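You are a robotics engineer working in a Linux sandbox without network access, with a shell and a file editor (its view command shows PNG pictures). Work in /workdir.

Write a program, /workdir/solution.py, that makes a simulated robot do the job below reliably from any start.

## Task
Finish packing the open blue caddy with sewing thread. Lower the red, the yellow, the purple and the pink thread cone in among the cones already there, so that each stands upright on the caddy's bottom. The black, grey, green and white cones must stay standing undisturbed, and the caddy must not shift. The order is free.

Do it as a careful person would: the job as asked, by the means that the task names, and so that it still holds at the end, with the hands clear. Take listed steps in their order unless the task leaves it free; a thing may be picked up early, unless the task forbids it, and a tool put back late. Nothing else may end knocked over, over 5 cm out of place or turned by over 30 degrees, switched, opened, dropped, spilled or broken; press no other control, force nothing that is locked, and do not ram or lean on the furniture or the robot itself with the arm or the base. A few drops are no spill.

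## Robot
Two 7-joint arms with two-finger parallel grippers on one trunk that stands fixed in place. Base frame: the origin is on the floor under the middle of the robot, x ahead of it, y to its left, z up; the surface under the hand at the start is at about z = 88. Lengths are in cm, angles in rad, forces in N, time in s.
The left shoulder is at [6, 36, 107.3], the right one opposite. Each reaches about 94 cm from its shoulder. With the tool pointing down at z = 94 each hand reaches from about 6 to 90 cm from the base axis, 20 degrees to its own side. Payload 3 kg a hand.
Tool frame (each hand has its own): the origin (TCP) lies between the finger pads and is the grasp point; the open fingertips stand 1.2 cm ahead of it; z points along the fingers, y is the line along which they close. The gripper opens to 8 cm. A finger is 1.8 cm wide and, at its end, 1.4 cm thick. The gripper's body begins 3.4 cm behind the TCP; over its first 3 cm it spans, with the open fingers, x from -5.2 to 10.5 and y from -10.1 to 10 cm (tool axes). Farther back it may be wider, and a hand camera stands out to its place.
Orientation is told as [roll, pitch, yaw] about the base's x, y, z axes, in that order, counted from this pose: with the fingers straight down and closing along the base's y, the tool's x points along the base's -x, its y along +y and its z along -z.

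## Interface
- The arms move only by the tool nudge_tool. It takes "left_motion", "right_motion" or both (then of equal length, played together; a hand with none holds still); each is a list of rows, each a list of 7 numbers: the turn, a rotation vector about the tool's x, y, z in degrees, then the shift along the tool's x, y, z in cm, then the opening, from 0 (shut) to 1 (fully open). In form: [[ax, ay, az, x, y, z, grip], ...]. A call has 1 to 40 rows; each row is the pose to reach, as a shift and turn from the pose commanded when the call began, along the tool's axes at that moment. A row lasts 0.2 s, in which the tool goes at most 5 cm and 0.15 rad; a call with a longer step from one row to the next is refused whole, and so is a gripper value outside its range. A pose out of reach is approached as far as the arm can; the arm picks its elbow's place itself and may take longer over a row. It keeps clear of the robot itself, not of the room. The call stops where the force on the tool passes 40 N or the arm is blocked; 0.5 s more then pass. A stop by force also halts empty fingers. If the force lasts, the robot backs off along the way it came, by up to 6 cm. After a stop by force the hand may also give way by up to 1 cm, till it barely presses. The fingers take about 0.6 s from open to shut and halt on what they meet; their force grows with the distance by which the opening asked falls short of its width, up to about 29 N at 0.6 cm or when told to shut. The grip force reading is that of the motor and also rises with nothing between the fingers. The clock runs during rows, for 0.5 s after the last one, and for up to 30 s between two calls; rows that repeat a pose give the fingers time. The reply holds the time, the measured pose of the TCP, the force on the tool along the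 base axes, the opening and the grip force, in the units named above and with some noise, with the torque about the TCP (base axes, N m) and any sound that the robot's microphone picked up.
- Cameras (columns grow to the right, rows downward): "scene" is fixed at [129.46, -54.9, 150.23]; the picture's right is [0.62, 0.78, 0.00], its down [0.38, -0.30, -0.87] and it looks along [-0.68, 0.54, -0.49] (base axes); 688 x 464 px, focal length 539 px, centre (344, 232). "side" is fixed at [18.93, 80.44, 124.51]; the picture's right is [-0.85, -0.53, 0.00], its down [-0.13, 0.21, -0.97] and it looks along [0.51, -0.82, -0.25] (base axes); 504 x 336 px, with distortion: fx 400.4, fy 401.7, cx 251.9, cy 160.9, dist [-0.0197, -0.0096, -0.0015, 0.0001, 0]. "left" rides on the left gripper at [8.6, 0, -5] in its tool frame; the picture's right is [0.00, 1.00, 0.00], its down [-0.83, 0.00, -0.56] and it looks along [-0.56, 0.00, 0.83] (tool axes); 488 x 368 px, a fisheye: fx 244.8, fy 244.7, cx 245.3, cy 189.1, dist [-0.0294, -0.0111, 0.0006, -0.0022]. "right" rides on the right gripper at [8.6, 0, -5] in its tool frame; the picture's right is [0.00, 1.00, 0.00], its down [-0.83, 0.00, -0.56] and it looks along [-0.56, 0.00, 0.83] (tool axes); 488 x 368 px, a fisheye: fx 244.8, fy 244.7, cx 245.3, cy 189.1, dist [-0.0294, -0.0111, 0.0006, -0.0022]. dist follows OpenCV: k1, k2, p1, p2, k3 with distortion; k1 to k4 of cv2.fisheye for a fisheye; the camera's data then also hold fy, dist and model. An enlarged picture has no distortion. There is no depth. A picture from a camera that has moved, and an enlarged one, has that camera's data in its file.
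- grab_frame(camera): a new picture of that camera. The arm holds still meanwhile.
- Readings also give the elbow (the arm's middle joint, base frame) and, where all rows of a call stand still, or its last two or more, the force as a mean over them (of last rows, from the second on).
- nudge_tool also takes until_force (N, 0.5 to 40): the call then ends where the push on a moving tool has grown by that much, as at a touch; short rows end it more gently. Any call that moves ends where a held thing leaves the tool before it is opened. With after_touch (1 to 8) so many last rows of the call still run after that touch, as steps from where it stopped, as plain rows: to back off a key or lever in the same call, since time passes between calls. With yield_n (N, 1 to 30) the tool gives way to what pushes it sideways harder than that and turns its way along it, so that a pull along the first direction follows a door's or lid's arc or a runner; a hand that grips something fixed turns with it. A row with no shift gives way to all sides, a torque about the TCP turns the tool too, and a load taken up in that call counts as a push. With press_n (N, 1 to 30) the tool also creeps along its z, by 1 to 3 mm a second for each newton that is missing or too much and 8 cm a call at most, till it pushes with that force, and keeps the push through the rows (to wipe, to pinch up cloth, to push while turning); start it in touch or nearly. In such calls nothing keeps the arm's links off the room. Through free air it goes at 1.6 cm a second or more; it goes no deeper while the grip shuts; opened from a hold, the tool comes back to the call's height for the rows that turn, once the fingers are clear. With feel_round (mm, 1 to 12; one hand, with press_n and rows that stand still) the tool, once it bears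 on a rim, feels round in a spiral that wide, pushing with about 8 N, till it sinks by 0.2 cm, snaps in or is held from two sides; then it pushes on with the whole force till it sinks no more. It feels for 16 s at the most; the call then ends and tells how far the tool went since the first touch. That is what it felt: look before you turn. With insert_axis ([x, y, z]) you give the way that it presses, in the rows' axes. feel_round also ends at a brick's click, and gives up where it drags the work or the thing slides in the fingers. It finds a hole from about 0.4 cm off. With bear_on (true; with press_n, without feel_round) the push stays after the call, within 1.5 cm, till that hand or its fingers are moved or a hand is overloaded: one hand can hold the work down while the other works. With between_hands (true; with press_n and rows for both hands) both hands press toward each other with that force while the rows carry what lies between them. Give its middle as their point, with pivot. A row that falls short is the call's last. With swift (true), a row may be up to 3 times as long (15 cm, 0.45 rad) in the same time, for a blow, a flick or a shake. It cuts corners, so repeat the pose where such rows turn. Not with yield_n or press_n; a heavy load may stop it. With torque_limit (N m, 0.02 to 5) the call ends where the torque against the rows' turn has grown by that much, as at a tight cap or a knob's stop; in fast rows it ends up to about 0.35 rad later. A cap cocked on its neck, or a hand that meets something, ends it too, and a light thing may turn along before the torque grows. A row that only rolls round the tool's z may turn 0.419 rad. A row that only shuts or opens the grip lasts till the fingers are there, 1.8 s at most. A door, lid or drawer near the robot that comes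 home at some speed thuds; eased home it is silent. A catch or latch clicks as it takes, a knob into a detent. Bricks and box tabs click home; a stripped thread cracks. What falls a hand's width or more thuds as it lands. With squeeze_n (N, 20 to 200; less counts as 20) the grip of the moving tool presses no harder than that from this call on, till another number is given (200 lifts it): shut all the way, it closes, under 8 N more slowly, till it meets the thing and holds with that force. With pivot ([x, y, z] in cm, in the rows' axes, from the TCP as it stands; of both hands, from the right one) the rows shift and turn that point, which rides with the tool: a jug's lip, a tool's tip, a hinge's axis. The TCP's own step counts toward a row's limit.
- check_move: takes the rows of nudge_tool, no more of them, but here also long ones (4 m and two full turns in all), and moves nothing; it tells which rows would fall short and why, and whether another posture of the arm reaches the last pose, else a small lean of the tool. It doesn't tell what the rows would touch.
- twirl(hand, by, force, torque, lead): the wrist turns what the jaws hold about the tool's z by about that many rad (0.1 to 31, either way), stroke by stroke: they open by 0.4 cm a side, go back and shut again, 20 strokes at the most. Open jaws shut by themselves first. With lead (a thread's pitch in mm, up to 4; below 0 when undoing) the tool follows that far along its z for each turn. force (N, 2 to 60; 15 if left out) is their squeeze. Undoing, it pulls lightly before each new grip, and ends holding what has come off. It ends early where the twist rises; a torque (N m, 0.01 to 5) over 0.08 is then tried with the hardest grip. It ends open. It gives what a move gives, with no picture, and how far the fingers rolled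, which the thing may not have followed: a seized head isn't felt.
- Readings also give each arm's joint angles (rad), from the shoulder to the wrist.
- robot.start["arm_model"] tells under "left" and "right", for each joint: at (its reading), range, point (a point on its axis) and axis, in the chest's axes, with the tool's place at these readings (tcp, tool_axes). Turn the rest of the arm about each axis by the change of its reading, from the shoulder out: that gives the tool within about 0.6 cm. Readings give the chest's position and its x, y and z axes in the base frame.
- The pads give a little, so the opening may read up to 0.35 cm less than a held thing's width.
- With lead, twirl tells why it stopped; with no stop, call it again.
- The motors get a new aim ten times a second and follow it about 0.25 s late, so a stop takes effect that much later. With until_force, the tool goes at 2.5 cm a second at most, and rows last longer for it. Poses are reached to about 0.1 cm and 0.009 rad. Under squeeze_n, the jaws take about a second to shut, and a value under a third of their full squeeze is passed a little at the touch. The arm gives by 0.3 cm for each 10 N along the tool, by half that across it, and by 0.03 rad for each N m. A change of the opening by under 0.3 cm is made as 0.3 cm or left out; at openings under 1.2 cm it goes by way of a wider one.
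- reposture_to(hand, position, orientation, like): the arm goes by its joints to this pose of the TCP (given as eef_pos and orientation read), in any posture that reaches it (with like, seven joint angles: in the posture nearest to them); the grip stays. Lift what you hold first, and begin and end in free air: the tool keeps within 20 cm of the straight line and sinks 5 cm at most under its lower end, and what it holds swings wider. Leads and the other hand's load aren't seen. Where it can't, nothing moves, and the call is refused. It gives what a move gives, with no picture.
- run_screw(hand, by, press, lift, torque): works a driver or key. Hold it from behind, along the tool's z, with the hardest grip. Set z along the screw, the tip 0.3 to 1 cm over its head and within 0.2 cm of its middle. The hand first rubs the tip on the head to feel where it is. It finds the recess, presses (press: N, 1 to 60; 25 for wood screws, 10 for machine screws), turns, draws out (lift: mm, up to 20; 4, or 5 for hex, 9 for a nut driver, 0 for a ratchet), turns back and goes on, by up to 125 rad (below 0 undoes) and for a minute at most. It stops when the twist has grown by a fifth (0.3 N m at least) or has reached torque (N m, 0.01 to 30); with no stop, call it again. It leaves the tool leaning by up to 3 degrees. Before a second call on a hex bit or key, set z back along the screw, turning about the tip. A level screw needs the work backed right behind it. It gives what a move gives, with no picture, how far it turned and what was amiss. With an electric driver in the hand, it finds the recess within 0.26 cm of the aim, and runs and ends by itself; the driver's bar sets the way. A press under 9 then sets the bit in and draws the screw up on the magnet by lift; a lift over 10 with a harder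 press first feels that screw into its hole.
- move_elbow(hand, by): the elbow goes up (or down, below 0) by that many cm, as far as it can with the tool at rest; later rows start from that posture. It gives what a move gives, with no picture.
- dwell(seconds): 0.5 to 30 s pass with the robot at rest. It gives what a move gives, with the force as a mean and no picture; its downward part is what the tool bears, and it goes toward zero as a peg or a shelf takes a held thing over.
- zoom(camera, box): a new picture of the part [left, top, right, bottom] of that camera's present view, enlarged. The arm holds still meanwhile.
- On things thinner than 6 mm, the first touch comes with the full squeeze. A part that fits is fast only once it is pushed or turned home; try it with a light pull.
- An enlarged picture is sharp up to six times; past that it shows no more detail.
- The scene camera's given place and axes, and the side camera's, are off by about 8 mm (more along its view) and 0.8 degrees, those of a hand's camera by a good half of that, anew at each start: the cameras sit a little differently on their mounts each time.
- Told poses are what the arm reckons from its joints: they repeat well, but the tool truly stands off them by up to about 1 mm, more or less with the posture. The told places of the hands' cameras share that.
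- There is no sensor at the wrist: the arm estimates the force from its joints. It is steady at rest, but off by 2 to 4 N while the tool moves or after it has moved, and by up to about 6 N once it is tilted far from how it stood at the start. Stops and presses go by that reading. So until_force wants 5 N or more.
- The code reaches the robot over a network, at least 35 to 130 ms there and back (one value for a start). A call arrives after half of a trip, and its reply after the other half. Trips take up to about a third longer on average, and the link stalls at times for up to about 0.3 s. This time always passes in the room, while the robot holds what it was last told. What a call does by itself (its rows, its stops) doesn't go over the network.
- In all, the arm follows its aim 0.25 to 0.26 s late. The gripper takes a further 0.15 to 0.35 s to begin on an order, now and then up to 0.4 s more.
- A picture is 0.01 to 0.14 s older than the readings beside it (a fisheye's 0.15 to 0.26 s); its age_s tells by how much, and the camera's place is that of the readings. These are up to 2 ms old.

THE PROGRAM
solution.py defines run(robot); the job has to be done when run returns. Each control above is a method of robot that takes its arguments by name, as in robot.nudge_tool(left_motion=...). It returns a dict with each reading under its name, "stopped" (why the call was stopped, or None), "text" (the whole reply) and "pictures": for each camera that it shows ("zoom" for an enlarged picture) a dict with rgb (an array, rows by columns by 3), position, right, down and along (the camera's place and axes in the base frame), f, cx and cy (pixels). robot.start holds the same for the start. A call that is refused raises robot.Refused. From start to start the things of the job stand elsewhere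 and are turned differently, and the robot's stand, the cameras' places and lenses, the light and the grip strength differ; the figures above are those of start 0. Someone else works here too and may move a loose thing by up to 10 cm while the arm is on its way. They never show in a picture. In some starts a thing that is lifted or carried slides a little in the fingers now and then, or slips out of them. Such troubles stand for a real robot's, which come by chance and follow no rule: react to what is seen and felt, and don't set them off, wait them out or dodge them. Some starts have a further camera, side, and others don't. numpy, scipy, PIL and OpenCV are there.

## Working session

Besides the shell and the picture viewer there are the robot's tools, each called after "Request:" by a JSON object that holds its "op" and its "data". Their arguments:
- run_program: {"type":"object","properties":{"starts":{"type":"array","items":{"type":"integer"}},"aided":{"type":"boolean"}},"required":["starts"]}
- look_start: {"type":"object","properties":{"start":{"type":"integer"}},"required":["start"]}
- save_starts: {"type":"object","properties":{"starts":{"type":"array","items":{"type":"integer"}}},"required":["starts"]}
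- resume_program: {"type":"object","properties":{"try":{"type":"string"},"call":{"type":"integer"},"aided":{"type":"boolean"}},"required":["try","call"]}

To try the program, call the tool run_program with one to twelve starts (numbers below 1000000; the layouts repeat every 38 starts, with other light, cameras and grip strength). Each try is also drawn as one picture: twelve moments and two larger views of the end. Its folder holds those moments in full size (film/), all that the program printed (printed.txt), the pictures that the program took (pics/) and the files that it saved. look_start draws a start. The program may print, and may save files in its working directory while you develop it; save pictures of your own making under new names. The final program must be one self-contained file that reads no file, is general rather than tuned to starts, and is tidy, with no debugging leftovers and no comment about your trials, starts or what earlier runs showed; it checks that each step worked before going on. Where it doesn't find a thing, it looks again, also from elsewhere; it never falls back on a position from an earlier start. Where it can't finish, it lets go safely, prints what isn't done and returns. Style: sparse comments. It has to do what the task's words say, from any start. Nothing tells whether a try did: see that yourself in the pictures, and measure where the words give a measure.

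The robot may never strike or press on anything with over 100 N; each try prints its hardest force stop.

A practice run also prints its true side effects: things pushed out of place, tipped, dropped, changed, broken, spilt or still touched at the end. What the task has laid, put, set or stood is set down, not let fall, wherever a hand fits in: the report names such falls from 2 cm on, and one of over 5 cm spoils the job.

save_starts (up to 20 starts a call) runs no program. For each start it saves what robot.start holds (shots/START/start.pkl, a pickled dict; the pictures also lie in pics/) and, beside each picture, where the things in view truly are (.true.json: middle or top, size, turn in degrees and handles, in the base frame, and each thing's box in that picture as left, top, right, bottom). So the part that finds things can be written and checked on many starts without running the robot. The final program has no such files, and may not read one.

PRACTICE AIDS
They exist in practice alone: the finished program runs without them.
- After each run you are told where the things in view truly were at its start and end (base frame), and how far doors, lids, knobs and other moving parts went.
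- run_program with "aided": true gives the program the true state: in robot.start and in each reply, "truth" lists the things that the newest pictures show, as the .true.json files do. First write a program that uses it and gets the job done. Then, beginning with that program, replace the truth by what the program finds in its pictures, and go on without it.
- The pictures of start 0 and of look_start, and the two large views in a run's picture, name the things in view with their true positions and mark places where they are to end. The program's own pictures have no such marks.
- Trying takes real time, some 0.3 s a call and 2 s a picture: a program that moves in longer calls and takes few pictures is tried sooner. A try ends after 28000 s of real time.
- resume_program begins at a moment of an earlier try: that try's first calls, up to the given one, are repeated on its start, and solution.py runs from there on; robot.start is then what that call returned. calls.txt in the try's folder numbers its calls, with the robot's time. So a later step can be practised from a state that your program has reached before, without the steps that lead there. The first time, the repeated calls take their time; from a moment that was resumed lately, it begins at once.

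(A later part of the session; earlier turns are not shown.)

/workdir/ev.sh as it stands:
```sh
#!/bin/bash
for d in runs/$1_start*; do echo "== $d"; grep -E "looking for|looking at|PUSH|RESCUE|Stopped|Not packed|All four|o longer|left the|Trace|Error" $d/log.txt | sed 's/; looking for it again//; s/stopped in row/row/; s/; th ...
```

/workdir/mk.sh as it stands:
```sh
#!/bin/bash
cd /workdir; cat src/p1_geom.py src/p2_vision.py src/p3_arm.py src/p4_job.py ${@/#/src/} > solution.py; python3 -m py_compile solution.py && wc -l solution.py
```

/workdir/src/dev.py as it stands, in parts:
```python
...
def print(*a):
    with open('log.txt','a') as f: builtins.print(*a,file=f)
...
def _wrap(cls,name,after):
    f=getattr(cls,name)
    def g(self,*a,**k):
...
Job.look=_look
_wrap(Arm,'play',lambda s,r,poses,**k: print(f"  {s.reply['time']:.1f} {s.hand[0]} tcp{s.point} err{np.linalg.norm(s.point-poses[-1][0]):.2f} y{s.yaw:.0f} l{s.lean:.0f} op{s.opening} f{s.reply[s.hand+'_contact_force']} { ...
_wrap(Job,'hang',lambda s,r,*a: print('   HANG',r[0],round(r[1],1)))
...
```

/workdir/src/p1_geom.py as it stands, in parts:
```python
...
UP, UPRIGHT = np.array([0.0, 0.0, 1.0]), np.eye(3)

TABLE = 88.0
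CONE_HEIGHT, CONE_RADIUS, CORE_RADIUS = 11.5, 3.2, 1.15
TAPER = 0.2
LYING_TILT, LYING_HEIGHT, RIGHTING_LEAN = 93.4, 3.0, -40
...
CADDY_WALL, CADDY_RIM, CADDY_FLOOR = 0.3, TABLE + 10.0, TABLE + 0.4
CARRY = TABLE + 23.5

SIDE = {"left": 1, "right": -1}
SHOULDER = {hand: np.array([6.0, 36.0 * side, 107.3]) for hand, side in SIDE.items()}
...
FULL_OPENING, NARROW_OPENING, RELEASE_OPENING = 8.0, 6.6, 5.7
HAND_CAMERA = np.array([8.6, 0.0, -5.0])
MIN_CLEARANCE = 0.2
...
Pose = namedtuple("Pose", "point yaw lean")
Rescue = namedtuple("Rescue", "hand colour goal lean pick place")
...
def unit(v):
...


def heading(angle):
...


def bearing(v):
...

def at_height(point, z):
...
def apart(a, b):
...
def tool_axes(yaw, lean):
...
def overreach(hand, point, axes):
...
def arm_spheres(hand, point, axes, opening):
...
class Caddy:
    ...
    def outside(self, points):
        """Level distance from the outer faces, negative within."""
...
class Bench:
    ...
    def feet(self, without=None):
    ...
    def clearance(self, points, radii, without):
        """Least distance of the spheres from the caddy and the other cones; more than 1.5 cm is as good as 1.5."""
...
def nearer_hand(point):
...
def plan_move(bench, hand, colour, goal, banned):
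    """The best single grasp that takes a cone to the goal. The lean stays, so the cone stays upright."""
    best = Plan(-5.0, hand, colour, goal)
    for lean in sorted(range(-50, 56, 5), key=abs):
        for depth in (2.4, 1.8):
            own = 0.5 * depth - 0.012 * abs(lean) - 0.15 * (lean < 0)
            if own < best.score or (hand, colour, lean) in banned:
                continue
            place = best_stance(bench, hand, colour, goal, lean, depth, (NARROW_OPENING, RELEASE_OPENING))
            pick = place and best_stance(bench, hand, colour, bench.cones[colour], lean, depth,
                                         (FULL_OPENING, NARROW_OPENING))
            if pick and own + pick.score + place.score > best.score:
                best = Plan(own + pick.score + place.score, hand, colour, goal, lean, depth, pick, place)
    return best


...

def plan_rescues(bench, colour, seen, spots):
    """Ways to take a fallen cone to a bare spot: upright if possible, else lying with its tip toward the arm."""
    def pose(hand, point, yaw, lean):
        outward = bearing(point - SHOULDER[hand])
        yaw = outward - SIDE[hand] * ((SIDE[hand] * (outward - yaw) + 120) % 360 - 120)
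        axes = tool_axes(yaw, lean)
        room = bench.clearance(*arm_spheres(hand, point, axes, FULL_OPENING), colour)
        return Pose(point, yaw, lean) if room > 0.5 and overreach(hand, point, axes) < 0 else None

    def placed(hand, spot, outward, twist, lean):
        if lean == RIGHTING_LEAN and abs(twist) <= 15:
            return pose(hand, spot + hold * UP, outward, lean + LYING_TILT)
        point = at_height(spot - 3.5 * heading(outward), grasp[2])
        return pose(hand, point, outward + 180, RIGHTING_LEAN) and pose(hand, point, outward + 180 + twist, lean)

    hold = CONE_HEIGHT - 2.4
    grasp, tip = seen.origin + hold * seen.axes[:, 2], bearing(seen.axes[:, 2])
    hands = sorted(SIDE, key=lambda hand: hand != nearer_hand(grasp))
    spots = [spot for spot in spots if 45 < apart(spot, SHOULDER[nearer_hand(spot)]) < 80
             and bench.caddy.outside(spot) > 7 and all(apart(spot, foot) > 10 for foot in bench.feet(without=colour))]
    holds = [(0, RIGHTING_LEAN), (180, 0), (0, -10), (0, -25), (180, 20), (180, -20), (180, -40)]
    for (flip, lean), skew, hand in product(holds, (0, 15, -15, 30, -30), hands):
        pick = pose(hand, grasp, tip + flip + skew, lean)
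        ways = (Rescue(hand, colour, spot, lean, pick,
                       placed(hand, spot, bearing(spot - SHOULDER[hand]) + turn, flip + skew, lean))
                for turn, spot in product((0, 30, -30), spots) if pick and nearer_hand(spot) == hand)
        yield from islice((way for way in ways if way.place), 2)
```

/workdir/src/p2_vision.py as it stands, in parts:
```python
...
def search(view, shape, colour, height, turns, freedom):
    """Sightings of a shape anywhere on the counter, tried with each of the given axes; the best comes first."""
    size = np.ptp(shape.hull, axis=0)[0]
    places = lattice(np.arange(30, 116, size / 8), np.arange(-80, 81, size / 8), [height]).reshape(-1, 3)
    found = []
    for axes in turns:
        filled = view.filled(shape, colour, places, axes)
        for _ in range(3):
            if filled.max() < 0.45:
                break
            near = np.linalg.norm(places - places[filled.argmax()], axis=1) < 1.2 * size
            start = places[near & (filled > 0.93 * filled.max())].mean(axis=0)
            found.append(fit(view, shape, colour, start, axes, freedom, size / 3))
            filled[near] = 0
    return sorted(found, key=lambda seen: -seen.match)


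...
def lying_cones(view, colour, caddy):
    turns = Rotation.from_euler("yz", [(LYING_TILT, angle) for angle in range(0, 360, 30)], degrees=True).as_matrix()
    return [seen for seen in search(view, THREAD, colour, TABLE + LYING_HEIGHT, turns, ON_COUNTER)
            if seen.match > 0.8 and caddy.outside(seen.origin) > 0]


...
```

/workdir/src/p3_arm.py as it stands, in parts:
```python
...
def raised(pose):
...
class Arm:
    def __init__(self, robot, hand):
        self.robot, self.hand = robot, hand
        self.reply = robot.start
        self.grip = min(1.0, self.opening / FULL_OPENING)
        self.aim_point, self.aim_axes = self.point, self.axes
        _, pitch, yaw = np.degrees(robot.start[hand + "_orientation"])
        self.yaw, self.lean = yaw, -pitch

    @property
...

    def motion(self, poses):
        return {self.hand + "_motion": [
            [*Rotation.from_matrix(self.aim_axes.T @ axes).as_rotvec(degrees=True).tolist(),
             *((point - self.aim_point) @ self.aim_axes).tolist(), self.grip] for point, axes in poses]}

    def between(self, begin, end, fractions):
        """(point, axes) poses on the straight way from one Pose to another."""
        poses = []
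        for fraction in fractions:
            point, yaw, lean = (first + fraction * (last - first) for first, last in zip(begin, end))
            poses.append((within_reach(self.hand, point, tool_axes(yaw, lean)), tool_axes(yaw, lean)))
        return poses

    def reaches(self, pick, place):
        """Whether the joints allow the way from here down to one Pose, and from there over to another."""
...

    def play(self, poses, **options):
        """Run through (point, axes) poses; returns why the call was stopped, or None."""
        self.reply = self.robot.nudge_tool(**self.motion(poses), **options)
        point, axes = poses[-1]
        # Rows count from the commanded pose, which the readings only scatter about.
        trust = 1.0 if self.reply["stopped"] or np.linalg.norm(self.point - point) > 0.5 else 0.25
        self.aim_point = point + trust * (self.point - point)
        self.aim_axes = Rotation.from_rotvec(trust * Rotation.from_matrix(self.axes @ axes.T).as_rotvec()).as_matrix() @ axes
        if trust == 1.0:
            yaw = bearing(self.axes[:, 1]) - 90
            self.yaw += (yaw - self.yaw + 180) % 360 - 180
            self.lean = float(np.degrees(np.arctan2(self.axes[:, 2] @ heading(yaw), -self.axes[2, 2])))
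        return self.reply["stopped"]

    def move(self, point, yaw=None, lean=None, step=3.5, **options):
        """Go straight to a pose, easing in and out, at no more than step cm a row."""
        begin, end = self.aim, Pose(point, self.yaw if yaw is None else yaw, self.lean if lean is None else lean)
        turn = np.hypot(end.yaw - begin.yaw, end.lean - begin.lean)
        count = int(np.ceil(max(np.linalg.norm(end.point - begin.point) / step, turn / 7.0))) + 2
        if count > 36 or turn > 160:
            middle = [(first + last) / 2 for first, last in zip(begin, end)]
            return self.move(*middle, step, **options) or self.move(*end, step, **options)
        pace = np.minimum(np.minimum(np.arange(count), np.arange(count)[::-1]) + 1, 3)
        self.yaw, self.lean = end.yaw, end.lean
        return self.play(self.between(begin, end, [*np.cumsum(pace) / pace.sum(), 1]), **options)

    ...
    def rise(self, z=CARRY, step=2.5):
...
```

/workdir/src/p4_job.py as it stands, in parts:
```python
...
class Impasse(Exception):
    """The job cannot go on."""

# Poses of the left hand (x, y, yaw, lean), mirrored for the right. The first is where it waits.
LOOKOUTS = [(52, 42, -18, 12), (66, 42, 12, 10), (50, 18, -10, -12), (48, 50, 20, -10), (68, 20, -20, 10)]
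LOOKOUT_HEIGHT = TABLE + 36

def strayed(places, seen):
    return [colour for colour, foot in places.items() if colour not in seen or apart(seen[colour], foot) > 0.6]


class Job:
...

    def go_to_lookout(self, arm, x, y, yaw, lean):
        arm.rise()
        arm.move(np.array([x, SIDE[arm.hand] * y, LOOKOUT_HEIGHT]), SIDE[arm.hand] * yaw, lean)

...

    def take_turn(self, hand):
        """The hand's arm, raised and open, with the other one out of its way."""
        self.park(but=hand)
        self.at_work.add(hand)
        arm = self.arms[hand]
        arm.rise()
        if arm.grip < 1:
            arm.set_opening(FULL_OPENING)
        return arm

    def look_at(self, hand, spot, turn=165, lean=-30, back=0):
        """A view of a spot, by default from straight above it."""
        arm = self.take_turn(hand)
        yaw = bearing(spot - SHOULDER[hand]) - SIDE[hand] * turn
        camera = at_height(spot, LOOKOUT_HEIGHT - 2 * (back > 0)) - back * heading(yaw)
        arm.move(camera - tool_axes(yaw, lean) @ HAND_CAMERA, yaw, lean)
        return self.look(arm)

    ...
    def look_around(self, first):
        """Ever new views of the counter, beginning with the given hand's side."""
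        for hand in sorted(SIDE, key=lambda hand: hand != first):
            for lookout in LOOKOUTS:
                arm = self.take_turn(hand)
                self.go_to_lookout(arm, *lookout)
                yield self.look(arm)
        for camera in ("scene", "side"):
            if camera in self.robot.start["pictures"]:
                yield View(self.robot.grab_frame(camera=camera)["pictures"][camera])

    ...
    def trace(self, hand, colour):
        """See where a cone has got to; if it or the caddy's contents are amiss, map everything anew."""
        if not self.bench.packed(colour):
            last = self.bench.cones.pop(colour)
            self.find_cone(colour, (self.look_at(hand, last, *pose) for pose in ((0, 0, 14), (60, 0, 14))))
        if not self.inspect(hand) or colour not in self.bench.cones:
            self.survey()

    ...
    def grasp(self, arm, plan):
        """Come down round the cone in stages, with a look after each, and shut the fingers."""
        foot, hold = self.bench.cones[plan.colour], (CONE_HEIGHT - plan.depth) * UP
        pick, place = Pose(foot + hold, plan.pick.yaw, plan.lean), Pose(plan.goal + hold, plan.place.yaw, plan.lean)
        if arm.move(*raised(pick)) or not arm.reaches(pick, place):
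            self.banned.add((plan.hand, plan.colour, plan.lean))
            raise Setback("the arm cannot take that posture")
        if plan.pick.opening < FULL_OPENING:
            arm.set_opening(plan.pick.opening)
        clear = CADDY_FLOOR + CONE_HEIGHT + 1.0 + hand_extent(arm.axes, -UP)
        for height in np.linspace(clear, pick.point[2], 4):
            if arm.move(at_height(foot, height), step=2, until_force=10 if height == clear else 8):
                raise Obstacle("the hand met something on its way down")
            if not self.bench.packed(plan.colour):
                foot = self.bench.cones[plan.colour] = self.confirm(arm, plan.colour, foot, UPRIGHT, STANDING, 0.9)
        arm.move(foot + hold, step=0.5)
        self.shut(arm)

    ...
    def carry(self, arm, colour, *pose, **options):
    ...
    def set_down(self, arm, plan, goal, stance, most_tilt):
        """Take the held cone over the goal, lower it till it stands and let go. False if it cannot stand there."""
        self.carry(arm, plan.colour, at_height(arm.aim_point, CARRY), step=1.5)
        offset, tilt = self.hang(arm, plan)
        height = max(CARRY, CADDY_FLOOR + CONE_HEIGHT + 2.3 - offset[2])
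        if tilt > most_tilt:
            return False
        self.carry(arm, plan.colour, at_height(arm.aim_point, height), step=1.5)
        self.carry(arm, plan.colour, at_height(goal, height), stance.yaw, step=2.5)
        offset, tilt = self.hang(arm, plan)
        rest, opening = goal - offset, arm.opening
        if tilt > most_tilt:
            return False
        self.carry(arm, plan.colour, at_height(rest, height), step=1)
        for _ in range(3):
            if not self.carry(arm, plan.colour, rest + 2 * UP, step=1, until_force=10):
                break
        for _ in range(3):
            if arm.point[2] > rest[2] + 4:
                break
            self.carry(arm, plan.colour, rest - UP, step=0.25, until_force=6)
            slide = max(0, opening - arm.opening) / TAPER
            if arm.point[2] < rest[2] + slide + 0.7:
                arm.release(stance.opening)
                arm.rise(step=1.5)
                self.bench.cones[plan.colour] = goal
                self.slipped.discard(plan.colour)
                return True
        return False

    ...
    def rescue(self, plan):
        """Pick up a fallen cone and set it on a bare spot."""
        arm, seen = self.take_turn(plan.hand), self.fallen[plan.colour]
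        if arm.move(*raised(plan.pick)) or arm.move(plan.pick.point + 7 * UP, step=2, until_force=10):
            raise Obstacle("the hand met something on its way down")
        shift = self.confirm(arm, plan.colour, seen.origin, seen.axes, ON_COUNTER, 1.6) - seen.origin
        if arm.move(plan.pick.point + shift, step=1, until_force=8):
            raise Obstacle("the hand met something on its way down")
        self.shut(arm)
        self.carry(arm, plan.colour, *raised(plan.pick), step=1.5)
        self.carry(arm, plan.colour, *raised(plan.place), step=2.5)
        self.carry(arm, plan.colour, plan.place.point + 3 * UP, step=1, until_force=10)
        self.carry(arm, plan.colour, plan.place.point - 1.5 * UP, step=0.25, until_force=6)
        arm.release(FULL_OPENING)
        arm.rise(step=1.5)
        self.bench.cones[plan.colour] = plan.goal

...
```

View /workdir/v/a.png

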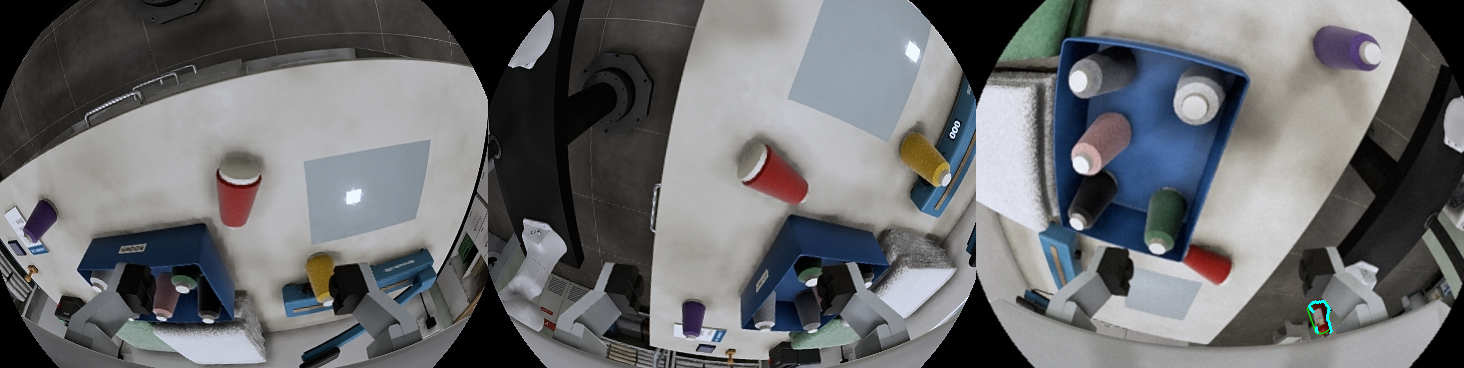

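```bash
cd /workdir && python3 - <<'E'
def sub(path,a,b):
    s=open(path).read(); assert s.count(a)==1,(path,a,s.count(a)); open(path,'w').write(s.replace(a,b))
p1,p2,p3,p4=[f'src/{n}.py' for n in ('p1_geom','p2_vision','p3_arm','p4_job')]
sub(p2,'np.arange(30, 116, size / 8), np.arange(-80, 81, size / 8)','np.arange(COUNTER_FRONT, 116, size / 8), np.arange(-80, 81, size / 8)')
sub(p2,'''    return sorted(found, key=lambda seen: -seen.match)''','''    return sorted((seen for seen in found if seen.origin[0] > COUNTER_FRONT), key=lambda seen: -seen.match)''')
sub(p2,'seen.match > 0.8 and caddy.outside(seen.origin) > 0]','seen.match > 0.75 and caddy.outside(seen.origin) > 0]')
sub(p1,'TABLE = 88.0\n','TABLE, COUNTER_FRONT = 88.0, 40.0\n')
s=open(p1).read()
s=s.replace('''    hands = sorted(SIDE, key=lambda hand: hand != nearer_hand(grasp))
''','')
a=s.index('def plan_rescues')
s=s[:a]+'''def plan_rescues(bench, colour, seen, spots):
    """Ways to take a fallen cone to a bare spot: upright if possible, else lying with its tip toward the arm."""
    hold = CONE_HEIGHT - GRASP_DEPTHS[0]
    grasp, tip = seen.origin + hold * seen.axes[:, 2], bearing(seen.axes[:, 2])
    hand = nearer_hand(grasp)
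    spots = [spot for spot in spots if nearer_hand(spot) == hand and 45 < apart(spot, SHOULDER[hand]) < 80
             and bench.caddy.outside(spot) > 7 and all(apart(spot, foot) > 10 for foot in bench.feet(without=colour))]

    def pose(point, yaw, lean):
        outward = bearing(point - SHOULDER[hand])
        yaw = outward - SIDE[hand] * ((SIDE[hand] * (outward - yaw) + 120) % 360 - 120)
        axes = tool_axes(yaw, lean)
        room = bench.clearance(*arm_spheres(hand, point, axes, FULL_OPENING), colour)
        return Pose(point, yaw, lean) if room > 0.8 and overreach(hand, point, axes) < 0 else None

    def places(twist, lean):
        for turn, spot in product((0, 30, -30), spots):
            outward = bearing(spot - SHOULDER[hand]) + turn
            point = at_height(spot - 3.5 * heading(outward), grasp[2])
            if lean == RIGHTING_LEAN and abs(twist) <= 15:
                yield spot, pose(spot + hold * UP, outward, lean + LYING_TILT)
            elif apart(point, grasp) > 3 and pose(point, outward + 180, RIGHTING_LEAN):
                yield spot, pose(point, outward + 180 + twist, lean)

    holds = [(0, RIGHTING_LEAN), (180, 0), (0, -10), (0, -25), (180, 20), (180, -20), (180, -40)]
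    for skews in ((0, 15, -15), (25, -25)):
        for (flip, lean), skew in product(holds, skews):
            if pick := pose(grasp, tip + flip + skew, lean):
                ways = (Rescue(hand, colour, spot, lean, pick, place) for spot, place in places(flip + skew, lean) if place)
                yield from islice(ways, 2)
'''
s=s.replace('for depth in (2.4, 1.8):','for depth in GRASP_DEPTHS:').replace('HAND_CAMERA = ','GRASP_DEPTHS = (2.4, 1.8)\nHAND_CAMERA = ')
open(p1,'w').write(s)

s=open(p3).read()
a=s.index('    def motion'); b=s.index('    def between')
s=s[:a]+'''    def motion(self, poses):
        rows, last = [], np.zeros(3)
        for point, axes in poses:
            turn = Rotation.from_matrix(self.aim_axes.T @ axes).as_rotvec(degrees=True)
            last = min(turn, turn - 360 * unit(turn), key=lambda way: np.linalg.norm(way - last))
            rows.append([*last.tolist(), *((point - self.aim_point) @ self.aim_axes).tolist(), self.grip])
        return {self.hand + "_motion": rows}

'''+s[b:]
a=s.index('    def play'); b=s.index('    def move')
s=s[:a]+'''    def aim_at_reading(self):
        self.aim_point, self.aim_axes = self.point, self.axes
        yaw = bearing(self.axes[:, 1]) - 90
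        self.yaw += (yaw - self.yaw + 180) % 360 - 180
        self.lean = float(np.degrees(np.arctan2(self.axes[:, 2] @ heading(yaw), -self.axes[2, 2])))

    def play(self, poses, **options):
        """Run through (point, axes) poses; returns why the last one was not reached, or None."""
        self.reply = self.robot.nudge_tool(**self.motion(poses), **options)
        point, axes = poses[-1]
        shift, turn = self.point - point, Rotation.from_matrix(self.axes @ axes.T).as_rotvec()
        if self.reply["stopped"] or np.linalg.norm(shift) > 0.7 or np.linalg.norm(turn) > 0.08:
            self.aim_at_reading()
            return self.reply["stopped"] or "the arm fell short"
        # Rows count from the commanded pose, which the readings only scatter about.
        self.aim_point, self.aim_axes = point + shift / 4, Rotation.from_rotvec(turn / 4).as_matrix() @ axes
        return None

    def reposture(self, pose):
        """Go to a Pose by the joints, into a posture like the one that the arm began in."""
        self.reply = self.robot.reposture_to(hand=self.hand, position=pose.point.tolist(),
                                             orientation=np.radians([0, -pose.lean, pose.yaw]).tolist(),
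                                             like=list(self.robot.start[self.hand + "_joint angles"]))
        self.yaw = pose.yaw
        self.aim_at_reading()

'''+s[b:]
s=s.replace('''        self.aim_point, self.aim_axes = self.point, self.axes
        _, pitch, yaw = np.degrees(robot.start[hand + "_orientation"])
        self.yaw, self.lean = yaw, -pitch
''','''        self.yaw = 0.0
        self.aim_at_reading()
''')
open(p3,'w').write(s)

s=open(p4).read()
a=s.index('    def go_to_lookout'); b=s.index('    def take_turn')
s=s[:a]+'''    def travel(self, arm, pose):
        """Move the empty hand high over the counter; True if it got there, if need be from a fresh posture."""
        arm.rise()
        if not arm.move(*pose):
            return True
        arm.reposture(lookouts(arm.hand)[0])
        return not arm.move(*pose)

    def park(self, but=None):
        for hand in sorted(self.at_work - {but}):
            if not self.travel(self.arms[hand], lookouts(hand)[0]):
                raise Impasse(f"the {hand} arm cannot get out of the way")
        self.at_work &= {but}

'''+s[b:]
s=s.replace('''        arm.move(camera - tool_axes(yaw, lean) @ HAND_CAMERA, yaw, lean)
''','''        self.travel(arm, Pose(camera - tool_axes(yaw, lean) @ HAND_CAMERA, yaw, lean))
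''')
s=s.replace('''            for lookout in LOOKOUTS:
                arm = self.take_turn(hand)
                self.go_to_lookout(arm, *lookout)
''','''            for lookout in lookouts(hand):
                arm = self.take_turn(hand)
                self.travel(arm, lookout)
''')
a=s.index('# Poses of the left hand'); b=s.index('def strayed')
s=s[:a]+'''def lookouts(hand):
    """Poses from which a hand's camera sees its side of the counter. The first is where it waits."""
    return [Pose(np.array([x, SIDE[hand] * y, LOOKOUT_HEIGHT]), SIDE[hand] * yaw, lean) for x, y, yaw, lean in
            ((52, 42, -18, 12), (66, 42, 12, 10), (50, 18, -10, -12), (48, 50, 20, -10), (68, 20, -20, 10))]


'''+s[b:]
s=s.replace('''        if arm.move(*raised(pick)) or not arm.reaches(pick, place):
            self.banned.add((plan.hand, plan.colour, plan.lean))
''','''        if not (self.travel(arm, raised(pick)) and arm.reaches(pick, place)):
            self.banned.add((plan.hand, plan.colour, plan.lean))
            arm.reposture(lookouts(arm.hand)[0])
''')
s=s.replace('''        if arm.move(*raised(plan.pick)) or arm.move(plan.pick.point + 7 * UP, step=2, until_force=10):''','''        if not self.travel(arm, raised(plan.pick)) or arm.move(plan.pick.point + 7 * UP, step=2, until_force=10):''')
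s=s.replace('for pose in ((0, 0, 14), (60, 0, 14))))','for pose in ((0, 0, 14), (85, 0, 14), ())))')
s=s.replace('''        self.carry(arm, plan.colour, at_height(goal, height), stance.yaw, step=2.5)
        offset, tilt''','''        if self.carry(arm, plan.colour, at_height(goal, height), stance.yaw, step=2.5):
            return False
        offset, tilt''')
open(p4,'w').write(s)
sub(p1,'CARRY = TABLE + 23.5\n','CARRY, LOOKOUT_HEIGHT = TABLE + 23.5, TABLE + 36\n')
sub('src/dev.py','''{(r or '')[:90]}"))''','''{(r or '')[:90]} J{np.array(s.reply[s.hand+'_joint angles'])}"))
_wrap(Arm,'reposture',lambda s,r,p: print('REPOSTURE',s.hand,s.point,np.array(s.reply[s.hand+'_joint angles']),s.reply['stopped']))''')
E
sed -i 's/PUSH|RESCUE|/PUSH|RESCUE|REPOST|fell short|/' ev.sh; ./mk.sh dev.py; cat src/p3_arm.py | sed -n 1,30p
```

```text
1123 solution.py


# ---------------------------------------------------------------- the arms

def raised(pose):
    return pose._replace(point=at_height(pose.point, CARRY + 1))


class Arm:
    def __init__(self, robot, hand):
        self.robot, self.hand = robot, hand
        self.reply = robot.start
        self.grip = min(1.0, self.opening / FULL_OPENING)
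        self.yaw = 0.0
        self.aim_at_reading()

    @property
    def point(self):
        return np.array(self.reply[self.hand + "_eef_pos"], float)

    @property
    def axes(self):
        return Rotation.from_euler("xyz", self.reply[self.hand + "_orientation"]).as_matrix() @ tool_axes(0, 0)

    @property
    def opening(self):
        return self.reply[self.hand + "_opening"]

    @property
    def aim(self):
```

Request:
{"op": "run_program", "data": {"starts": [76,77,78,79,80,81], "aided": true}}

```text
start 76: the program ran to its end; ended at 322 s after 149 calls; force stops 0; side effects: none; picture: runs/020_start76/film.png
truly, at the start (base frame, cm): thread cone middle [55.4, 18.4, 93.7], turned -37.0 degrees; room caddy top [62.5, -2.0, 88.3], turned -90.0 degrees; thread cone middle [90.9, 32.3, 93.7], turned -131.0 degrees; thread cone middle [53.5, -39.8, 93.7], turned 17.0 degrees; thread cone middle [68.6, -31.7, 93.7], turned -71.0 degrees; thread cone middle [69.0, 8.5, 94.1], turned 180.0 degrees; thread cone middle [69.0, -12.5, 94.1], turned 180.0 degrees; thread cone middle [56.0, 8.5, 94.1], turned 180.0 degrees; thread cone middle [56.0, -12.5, 94.1], turned 180.0 degrees; room caddy middle [62.5, -2.0, 93.0], turned -90.0 degrees; laundry list pad middle [68.0, -48.0, 88.4], turned -86.0 degrees; film sleeve middle [75.0, 45.0, 88.0], its own corners [[85.0, 58.0, 88.0], [65.0, 58.0, 88.0], [65.0, 32.0, 88.0], [85.0, 32.0, 88.0]], 100% lying open; bag sealer timer dial middle [96.8, 30.0, 91.2], turned to -80.0 degrees (shut -80.0, open 80.0); bag sealer arm middle [102.0, 40.7, 103.9], turned to -0.0 degrees (shut 0.0, open 18.0)
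truly, at the end (base frame, cm): thread cone middle [62.4, 3.6, 94.1], turned 13.0 degrees; room caddy top [62.5, -2.0, 88.3], turned -90.0 degrees; thread cone middle [56.4, -2.0, 94.1], turned -156.0 degrees; thread cone middle [68.2, -2.2, 94.1], turned 50.0 degrees; thread cone middle [62.4, -7.9, 94.1], turned 17.0 degrees; thread cone middle [69.0, 8.5, 94.1], turned 180.0 degrees; thread cone middle [69.0, -12.5, 94.1], turned 180.0 degrees; thread cone middle [56.0, 8.5, 94.1], turned 180.0 degrees; thread cone middle [56.0, -12.5, 94.1], turned 180.0 degrees; laundry list pad middle [68.0, -48.0, 88.4], turned -86.0 degrees; film sleeve middle [75.0, 45.0, 88.0], its own corners [[85.0, 58.0, 88.0], [65.0, 58.0, 88.0], [65.0, 32.0, 88.0], [85.0, 32.0, 88.0]], 100% lying open
truly, parts that move: bag sealer timer dial turns from -80 (shut) to 80 (open) degrees: -80 at the start, -80 to -80 on the way, -80 at the end; bag sealer arm turns from 0 (shut) to 18 (open) degrees: -0 at the start, -0 to -0 on the way, -0 at the end; tickets drawer slides from 0 (shut) to 390 (open) mm: 0 at the start, 0 to 0 on the way, 0 at the end; ticket printer power switch turns from 0 (shut) to 24 (open) degrees: -0 at the start, -0 to -0 on the way, -0 at the end; ticket printer print key slides from 0 (shut) to 3 (open) mm: -0 at the start, -0 to -0 on the way, -0 at the end

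start 77: the program ran to its end; ended at 295 s after 141 calls; force stops 0; side effects: none; picture: runs/020_start77/film.png
truly, at the start (base frame, cm): thread cone middle [63.3, 28.8, 93.7], turned 92.0 degrees; room caddy top [67.7, -2.0, 88.3], turned -90.0 degrees; thread cone middle [89.5, 20.0, 93.7], turned -53.0 degrees; thread cone middle [72.6, -27.2, 93.7], turned -101.0 degrees; thread cone middle [96.3, -29.0, 93.7], turned -173.0 degrees; thread cone middle [74.2, 8.5, 94.1], turned 180.0 degrees; thread cone middle [74.2, -12.5, 94.1], turned 180.0 degrees; thread cone middle [61.2, 8.5, 94.1], turned 180.0 degrees; thread cone middle [61.2, -12.5, 94.1], turned 180.0 degrees; room caddy middle [67.7, -2.0, 93.0], turned -90.0 degrees; laundry list pad middle [73.0, -48.0, 88.4], turned -86.0 degrees; film sleeve middle [80.0, 45.0, 88.0], its own corners [[90.0, 58.0, 88.0], [70.0, 58.0, 88.0], [70.0, 32.0, 88.0], [90.0, 32.0, 88.0]], 100% lying open
truly, at the end (base frame, cm): thread cone middle [67.7, 3.6, 94.1], turned 87.0 degrees; room caddy top [67.7, -2.0, 88.3], turned -90.0 degrees; thread cone middle [61.7, -1.9, 94.1], turned -76.0 degrees; thread cone middle [67.8, -7.7, 94.1], turned -24.0 degrees; thread cone middle [73.8, -2.0, 94.1], turned -179.0 degrees; thread cone middle [74.2, 8.5, 94.1], turned 180.0 degrees; thread cone middle [74.2, -12.5, 94.1], turned 180.0 degrees; thread cone middle [61.2, 8.5, 94.1], turned 180.0 degrees; thread cone middle [61.2, -12.5, 94.1], turned 180.0 degrees; laundry list pad middle [73.0, -48.0, 88.4], turned -86.0 degrees
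truly, parts that move: ticket printer print key slides from 0 (shut) to 3 (open) mm: -0 at the start, -0 to -0 on the way, -0 at the end; ticket printer power switch turns from 0 (shut) to 24 (open) degrees: -0 at the start, -0 to -0 on the way, -0 at the end; ticket printer lid turns from 0 (shut) to 95 (open) degrees: -0 at the start, -0 to -0 on the way, -0 at the end; tickets drawer slides from 0 (shut) to 390 (open) mm: 0 at the start, 0 to 0 on the way, 0 at the end; bag sealer timer dial turns from -80 (shut) to 80 (open) degrees: -80 at the start, -80 to -80 on the way, -80 at the end; bag sealer arm turns from 0 (shut) to 18 (open) degrees: -0 at the start, -0 to -0 on the way, -0 at the end

start 78: the program ran to its end; ended at 325 s after 153 calls; force stops 0; side effects: none; picture: runs/020_start78/film.png
truly, at the start (base frame, cm): thread cone middle [56.2, 23.7, 93.7], turned -127.0 degrees; room caddy top [83.5, 3.0, 88.3], turned -90.0 degrees; thread cone middle [89.1, 44.1, 93.7], turned 78.0 degrees; thread cone middle [57.9, -20.5, 93.7], turned -59.0 degrees; thread cone middle [76.6, -17.6, 93.7], turned 153.0 degrees; thread cone middle [90.0, 13.5, 94.1], turned 180.0 degrees; thread cone middle [90.0, -7.5, 94.1], turned 180.0 degrees; thread cone middle [77.0, 13.5, 94.1], turned 180.0 degrees; thread cone middle [77.0, -7.5, 94.1], turned 180.0 degrees; film sleeve middle [75.0, 50.0, 88.0], its own corners [[85.0, 63.0, 88.0], [65.0, 63.0, 88.0], [65.0, 37.0, 88.0], [85.0, 37.0, 88.0]], 100% lying open; laundry list pad middle [68.0, -43.0, 88.4], turned -86.0 degrees; room caddy middle [83.5, 3.0, 93.0], turned -90.0 degrees
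truly, at the end (base frame, cm): thread cone middle [83.5, 8.9, 94.1], turned -123.0 degrees; room caddy top [83.5, 3.0, 88.3], turned -90.0 degrees; thread cone middle [89.3, 3.4, 94.1], turned 71.0 degrees; thread cone middle [83.7, -2.6, 94.1], turned -83.0 degrees; thread cone middle [77.8, 3.1, 94.1], turned 166.0 degrees; thread cone middle [90.0, 13.5, 94.1], turned 180.0 degrees; thread cone middle [90.0, -7.5, 94.1], turned 180.0 degrees; thread cone middle [77.0, 13.5, 94.1], turned 180.0 degrees; thread cone middle [77.0, -7.5, 94.1], turned 180.0 degrees; laundry list pad middle [68.0, -43.0, 88.4], turned -86.0 degrees; film sleeve middle [75.0, 50.0, 88.0], its own corners [[85.0, 63.0, 88.0], [65.0, 63.0, 88.0], [65.0, 37.0, 88.0], [85.0, 37.0, 88.0]], 100% lying open
truly, parts that move: bag sealer timer dial turns from -80 (shut) to 80 (open) degrees: -80 at the start, -80 to -80 on the way, -80 at the end; bag sealer arm turns from 0 (shut) to 18 (open) degrees: -0 at the start, -0 to -0 on the way, -0 at the end; tickets drawer slides from 0 (shut) to 390 (open) mm: 0 at the start, 0 to 0 on the way, 0 at the end

start 79: the program ran to its end; ended at 321 s after 150 calls; force stops 0; side effects: none; picture: runs/020_start79/film.png
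truly, at the start (base frame, cm): thread cone middle [64.4, -3.9, 93.7], turned -91.0 degrees; room caddy top [80.0, -8.4, 88.3], turned -90.0 degrees; thread cone middle [86.8, 20.1, 93.7], turned 6.0 degrees; thread cone middle [82.8, -30.7, 93.7], turned 25.0 degrees; thread cone middle [93.0, -32.1, 93.7], turned 65.0 degrees; thread cone middle [86.5, 2.1, 94.1], turned -180.0 degrees; thread cone middle [86.5, -18.9, 94.1], turned -180.0 degrees; thread cone middle [73.5, 2.1, 94.1], turned 180.0 degrees; thread cone middle [73.5, -18.9, 94.1], turned 180.0 degrees; room caddy middle [80.0, -8.4, 93.0], turned -90.0 degrees; laundry list pad middle [73.0, -48.0, 88.4], turned -86.0 degrees; film sleeve middle [80.0, 45.0, 88.0], its own corners [[90.0, 58.0, 88.0], [70.0, 58.0, 88.0], [70.0, 32.0, 88.0], [90.0, 32.0, 88.0]], 100% lying open; tickets drawer middle [75.4, 0.0, 69.8], slid to 0.0 (shut 0.0, open 39.0); bag sealer timer dial middle [101.8, 30.0, 91.2], turned to -80.0 degrees (shut -80.0, open 80.0)
truly, at the end (base frame, cm): thread cone middle [80.1, -14.4, 94.1], turned -14.0 degrees; room caddy top [80.0, -8.4, 88.3], turned -90.0 degrees; thread cone middle [74.1, -8.6, 94.1], turned -36.0 degrees; thread cone middle [80.1, -3.3, 94.1], turned 38.0 degrees; thread cone middle [85.8, -8.7, 94.1], turned 37.0 degrees; thread cone middle [86.5, 2.1, 94.1], turned -180.0 degrees; thread cone middle [86.5, -18.9, 94.1], turned -180.0 degrees; thread cone middle [73.5, 2.1, 94.1], turned -180.0 degrees; thread cone middle [73.5, -18.9, 94.1], turned -180.0 degrees; laundry list pad middle [73.0, -48.0, 88.4], turned -86.0 degrees
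truly, parts that move: tickets drawer slides from 0 (shut) to 390 (open) mm: 0 at the start, 0 to 0 on the way, 0 at the end; bag sealer timer dial turns from -80 (shut) to 80 (open) degrees: -80 at the start, -80 to -80 on the way, -80 at the end; ticket printer print key slides from 0 (shut) to 3 (open) mm: -0 at the start, -0 to -0 on the way, -0 at the end; ticket printer power switch turns from 0 (shut) to 24 (open) degrees: -0 at the start, -0 to -0 on the way, -0 at the end; ticket printer lid turns from 0 (shut) to 95 (open) degrees: -0 at the start, -0 to -0 on the way, -0 at the end; bag sealer arm turns from 0 (shut) to 18 (open) degrees: -0 at the start, -0 to -0 on the way, -0 at the end

start 80: the program ran to its end; ended at 299 s after 142 calls; force stops 0; side effects: none; picture: runs/020_start80/film.png
truly, at the start (base frame, cm): thread cone middle [54.9, 11.1, 93.7], turned -153.0 degrees; room caddy top [81.0, -2.0, 88.3], turned -90.0 degrees; thread cone middle [86.2, 26.6, 93.7], turned 83.0 degrees; thread cone middle [59.1, -28.0, 93.7], turned 132.0 degrees; thread cone middle [71.6, -36.2, 93.7], turned 87.0 degrees; thread cone middle [87.5, 8.5, 94.1], turned 180.0 degrees; thread cone middle [87.5, -12.5, 94.1], turned 180.0 degrees; thread cone middle [74.5, 8.5, 94.1], turned 180.0 degrees; thread cone middle [74.5, -12.5, 94.1], turned 180.0 degrees; laundry list pad middle [68.0, -48.0, 88.4], turned -86.0 degrees
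truly, at the end (base frame, cm): thread cone middle [81.2, 3.6, 94.1], turned -130.0 degrees; room caddy top [81.0, -2.0, 88.3], turned -90.0 degrees; thread cone middle [75.5, -2.3, 94.1], turned 61.0 degrees; thread cone middle [86.5, -2.4, 94.1], turned 156.0 degrees; thread cone middle [81.1, -8.3, 94.1], turned 96.0 degrees; thread cone middle [87.5, 8.5, 94.1], turned 180.0 degrees; thread cone middle [87.5, -12.5, 94.1], turned 180.0 degrees; thread cone middle [74.5, 8.5, 94.1], turned 180.0 degrees; thread cone middle [74.5, -12.5, 94.1], turned 180.0 degrees; laundry list pad middle [68.0, -48.0, 88.4], turned -86.0 degrees; film sleeve middle [75.0, 45.0, 88.0], its own corners [[85.0, 58.0, 88.0], [65.0, 58.0, 88.0], [65.0, 32.0, 88.0], [85.0, 32.0, 88.0]], 100% lying open
truly, parts that move: bag sealer timer dial turns from -80 (shut) to 80 (open) degrees: -80 at the start, -80 to -80 on the way, -80 at the end; tickets drawer slides from 0 (shut) to 390 (open) mm: 0 at the start, 0 to 0 on the way, 0 at the end; bag sealer arm turns from 0 (shut) to 18 (open) degrees: -0 at the start, -0 to -0 on the way, -0 at the end; ticket printer power switch turns from 0 (shut) to 24 (open) degrees: -0 at the start, -0 to -0 on the way, -0 at the end; ticket printer print key slides from 0 (shut) to 3 (open) mm: -0 at the start, -0 to -0 on the way, -0 at the end

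start 81: the program ran to its end; ended at 383 s after 187 calls; force stops 0; side effects: none; picture: runs/020_start81/film.png
truly, at the start (base frame, cm): thread cone middle [58.4, 39.2, 93.7], turned 51.0 degrees; room caddy top [84.9, -2.0, 88.3], turned -90.0 degrees; thread cone middle [91.2, 30.6, 93.7], turned -43.0 degrees; thread cone middle [60.8, -24.6, 93.7], turned 137.0 degrees; thread cone middle [83.4, -48.7, 93.7], turned 85.0 degrees; thread cone middle [91.4, 8.5, 94.1], turned 180.0 degrees; thread cone middle [91.4, -12.5, 94.1], turned -180.0 degrees; thread cone middle [78.4, 8.5, 94.1], turned 180.0 degrees; thread cone middle [78.4, -12.5, 94.1], turned 180.0 degrees; laundry list pad middle [68.0, -48.0, 88.4], turned -86.0 degrees; film sleeve middle [75.0, 45.0, 88.0], its own corners [[85.0, 58.0, 88.0], [65.0, 58.0, 88.0], [65.0, 32.0, 88.0], [85.0, 32.0, 88.0]], 100% lying open; room caddy middle [84.9, -2.0, 93.0], turned -90.0 degrees
truly, at the end (base frame, cm): thread cone middle [84.8, 3.7, 94.1], turned 40.0 degrees; room caddy top [84.9, -2.0, 88.3], turned -90.0 degrees; thread cone middle [90.3, 39.7, 90.6], turned 11.0 degrees; thread cone middle [84.6, -8.3, 94.1], turned 137.0 degrees; thread cone middle [90.0, -2.5, 94.1], turned 97.0 degrees; thread cone middle [91.4, 8.5, 94.1], turned -180.0 degrees; thread cone middle [91.4, -12.5, 94.1], turned -180.0 degrees; thread cone middle [78.4, 8.5, 94.1], turned -180.0 degrees; thread cone middle [78.4, -12.5, 94.1], turned -180.0 degrees; laundry list pad middle [68.0, -48.0, 88.4], turned -86.0 degrees; film sleeve middle [75.0, 45.0, 88.0], its own corners [[85.0, 58.0, 88.0], [65.0, 58.0, 88.0], [65.0, 32.0, 88.0], [85.0, 32.0, 88.0]], 100% lying open
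truly, parts that move: bag sealer timer dial turns from -80 (shut) to 80 (open) degrees: -80 at the start, -80 to -80 on the way, -80 at the end; bag sealer arm turns from 0 (shut) to 18 (open) degrees: -0 at the start, -0 to -0 on the way, -0 at the end; ticket printer power switch turns from 0 (shut) to 24 (open) degrees: -0 at the start, -0 to -0 on the way, -0 at the end; ticket printer print key slides from 0 (shut) to 3 (open) mm: -0 at the start, -0 to -0 on the way, -0 at the end; ticket printer lid turns from 0 (shut) to 95 (open) degrees: -0 at the start, -0 to -0 on the way, -0 at the end; tickets drawer slides from 0 (shut) to 390 (open) mm: 0 at the start, 0 to 0 on the way, 0 at the end
```

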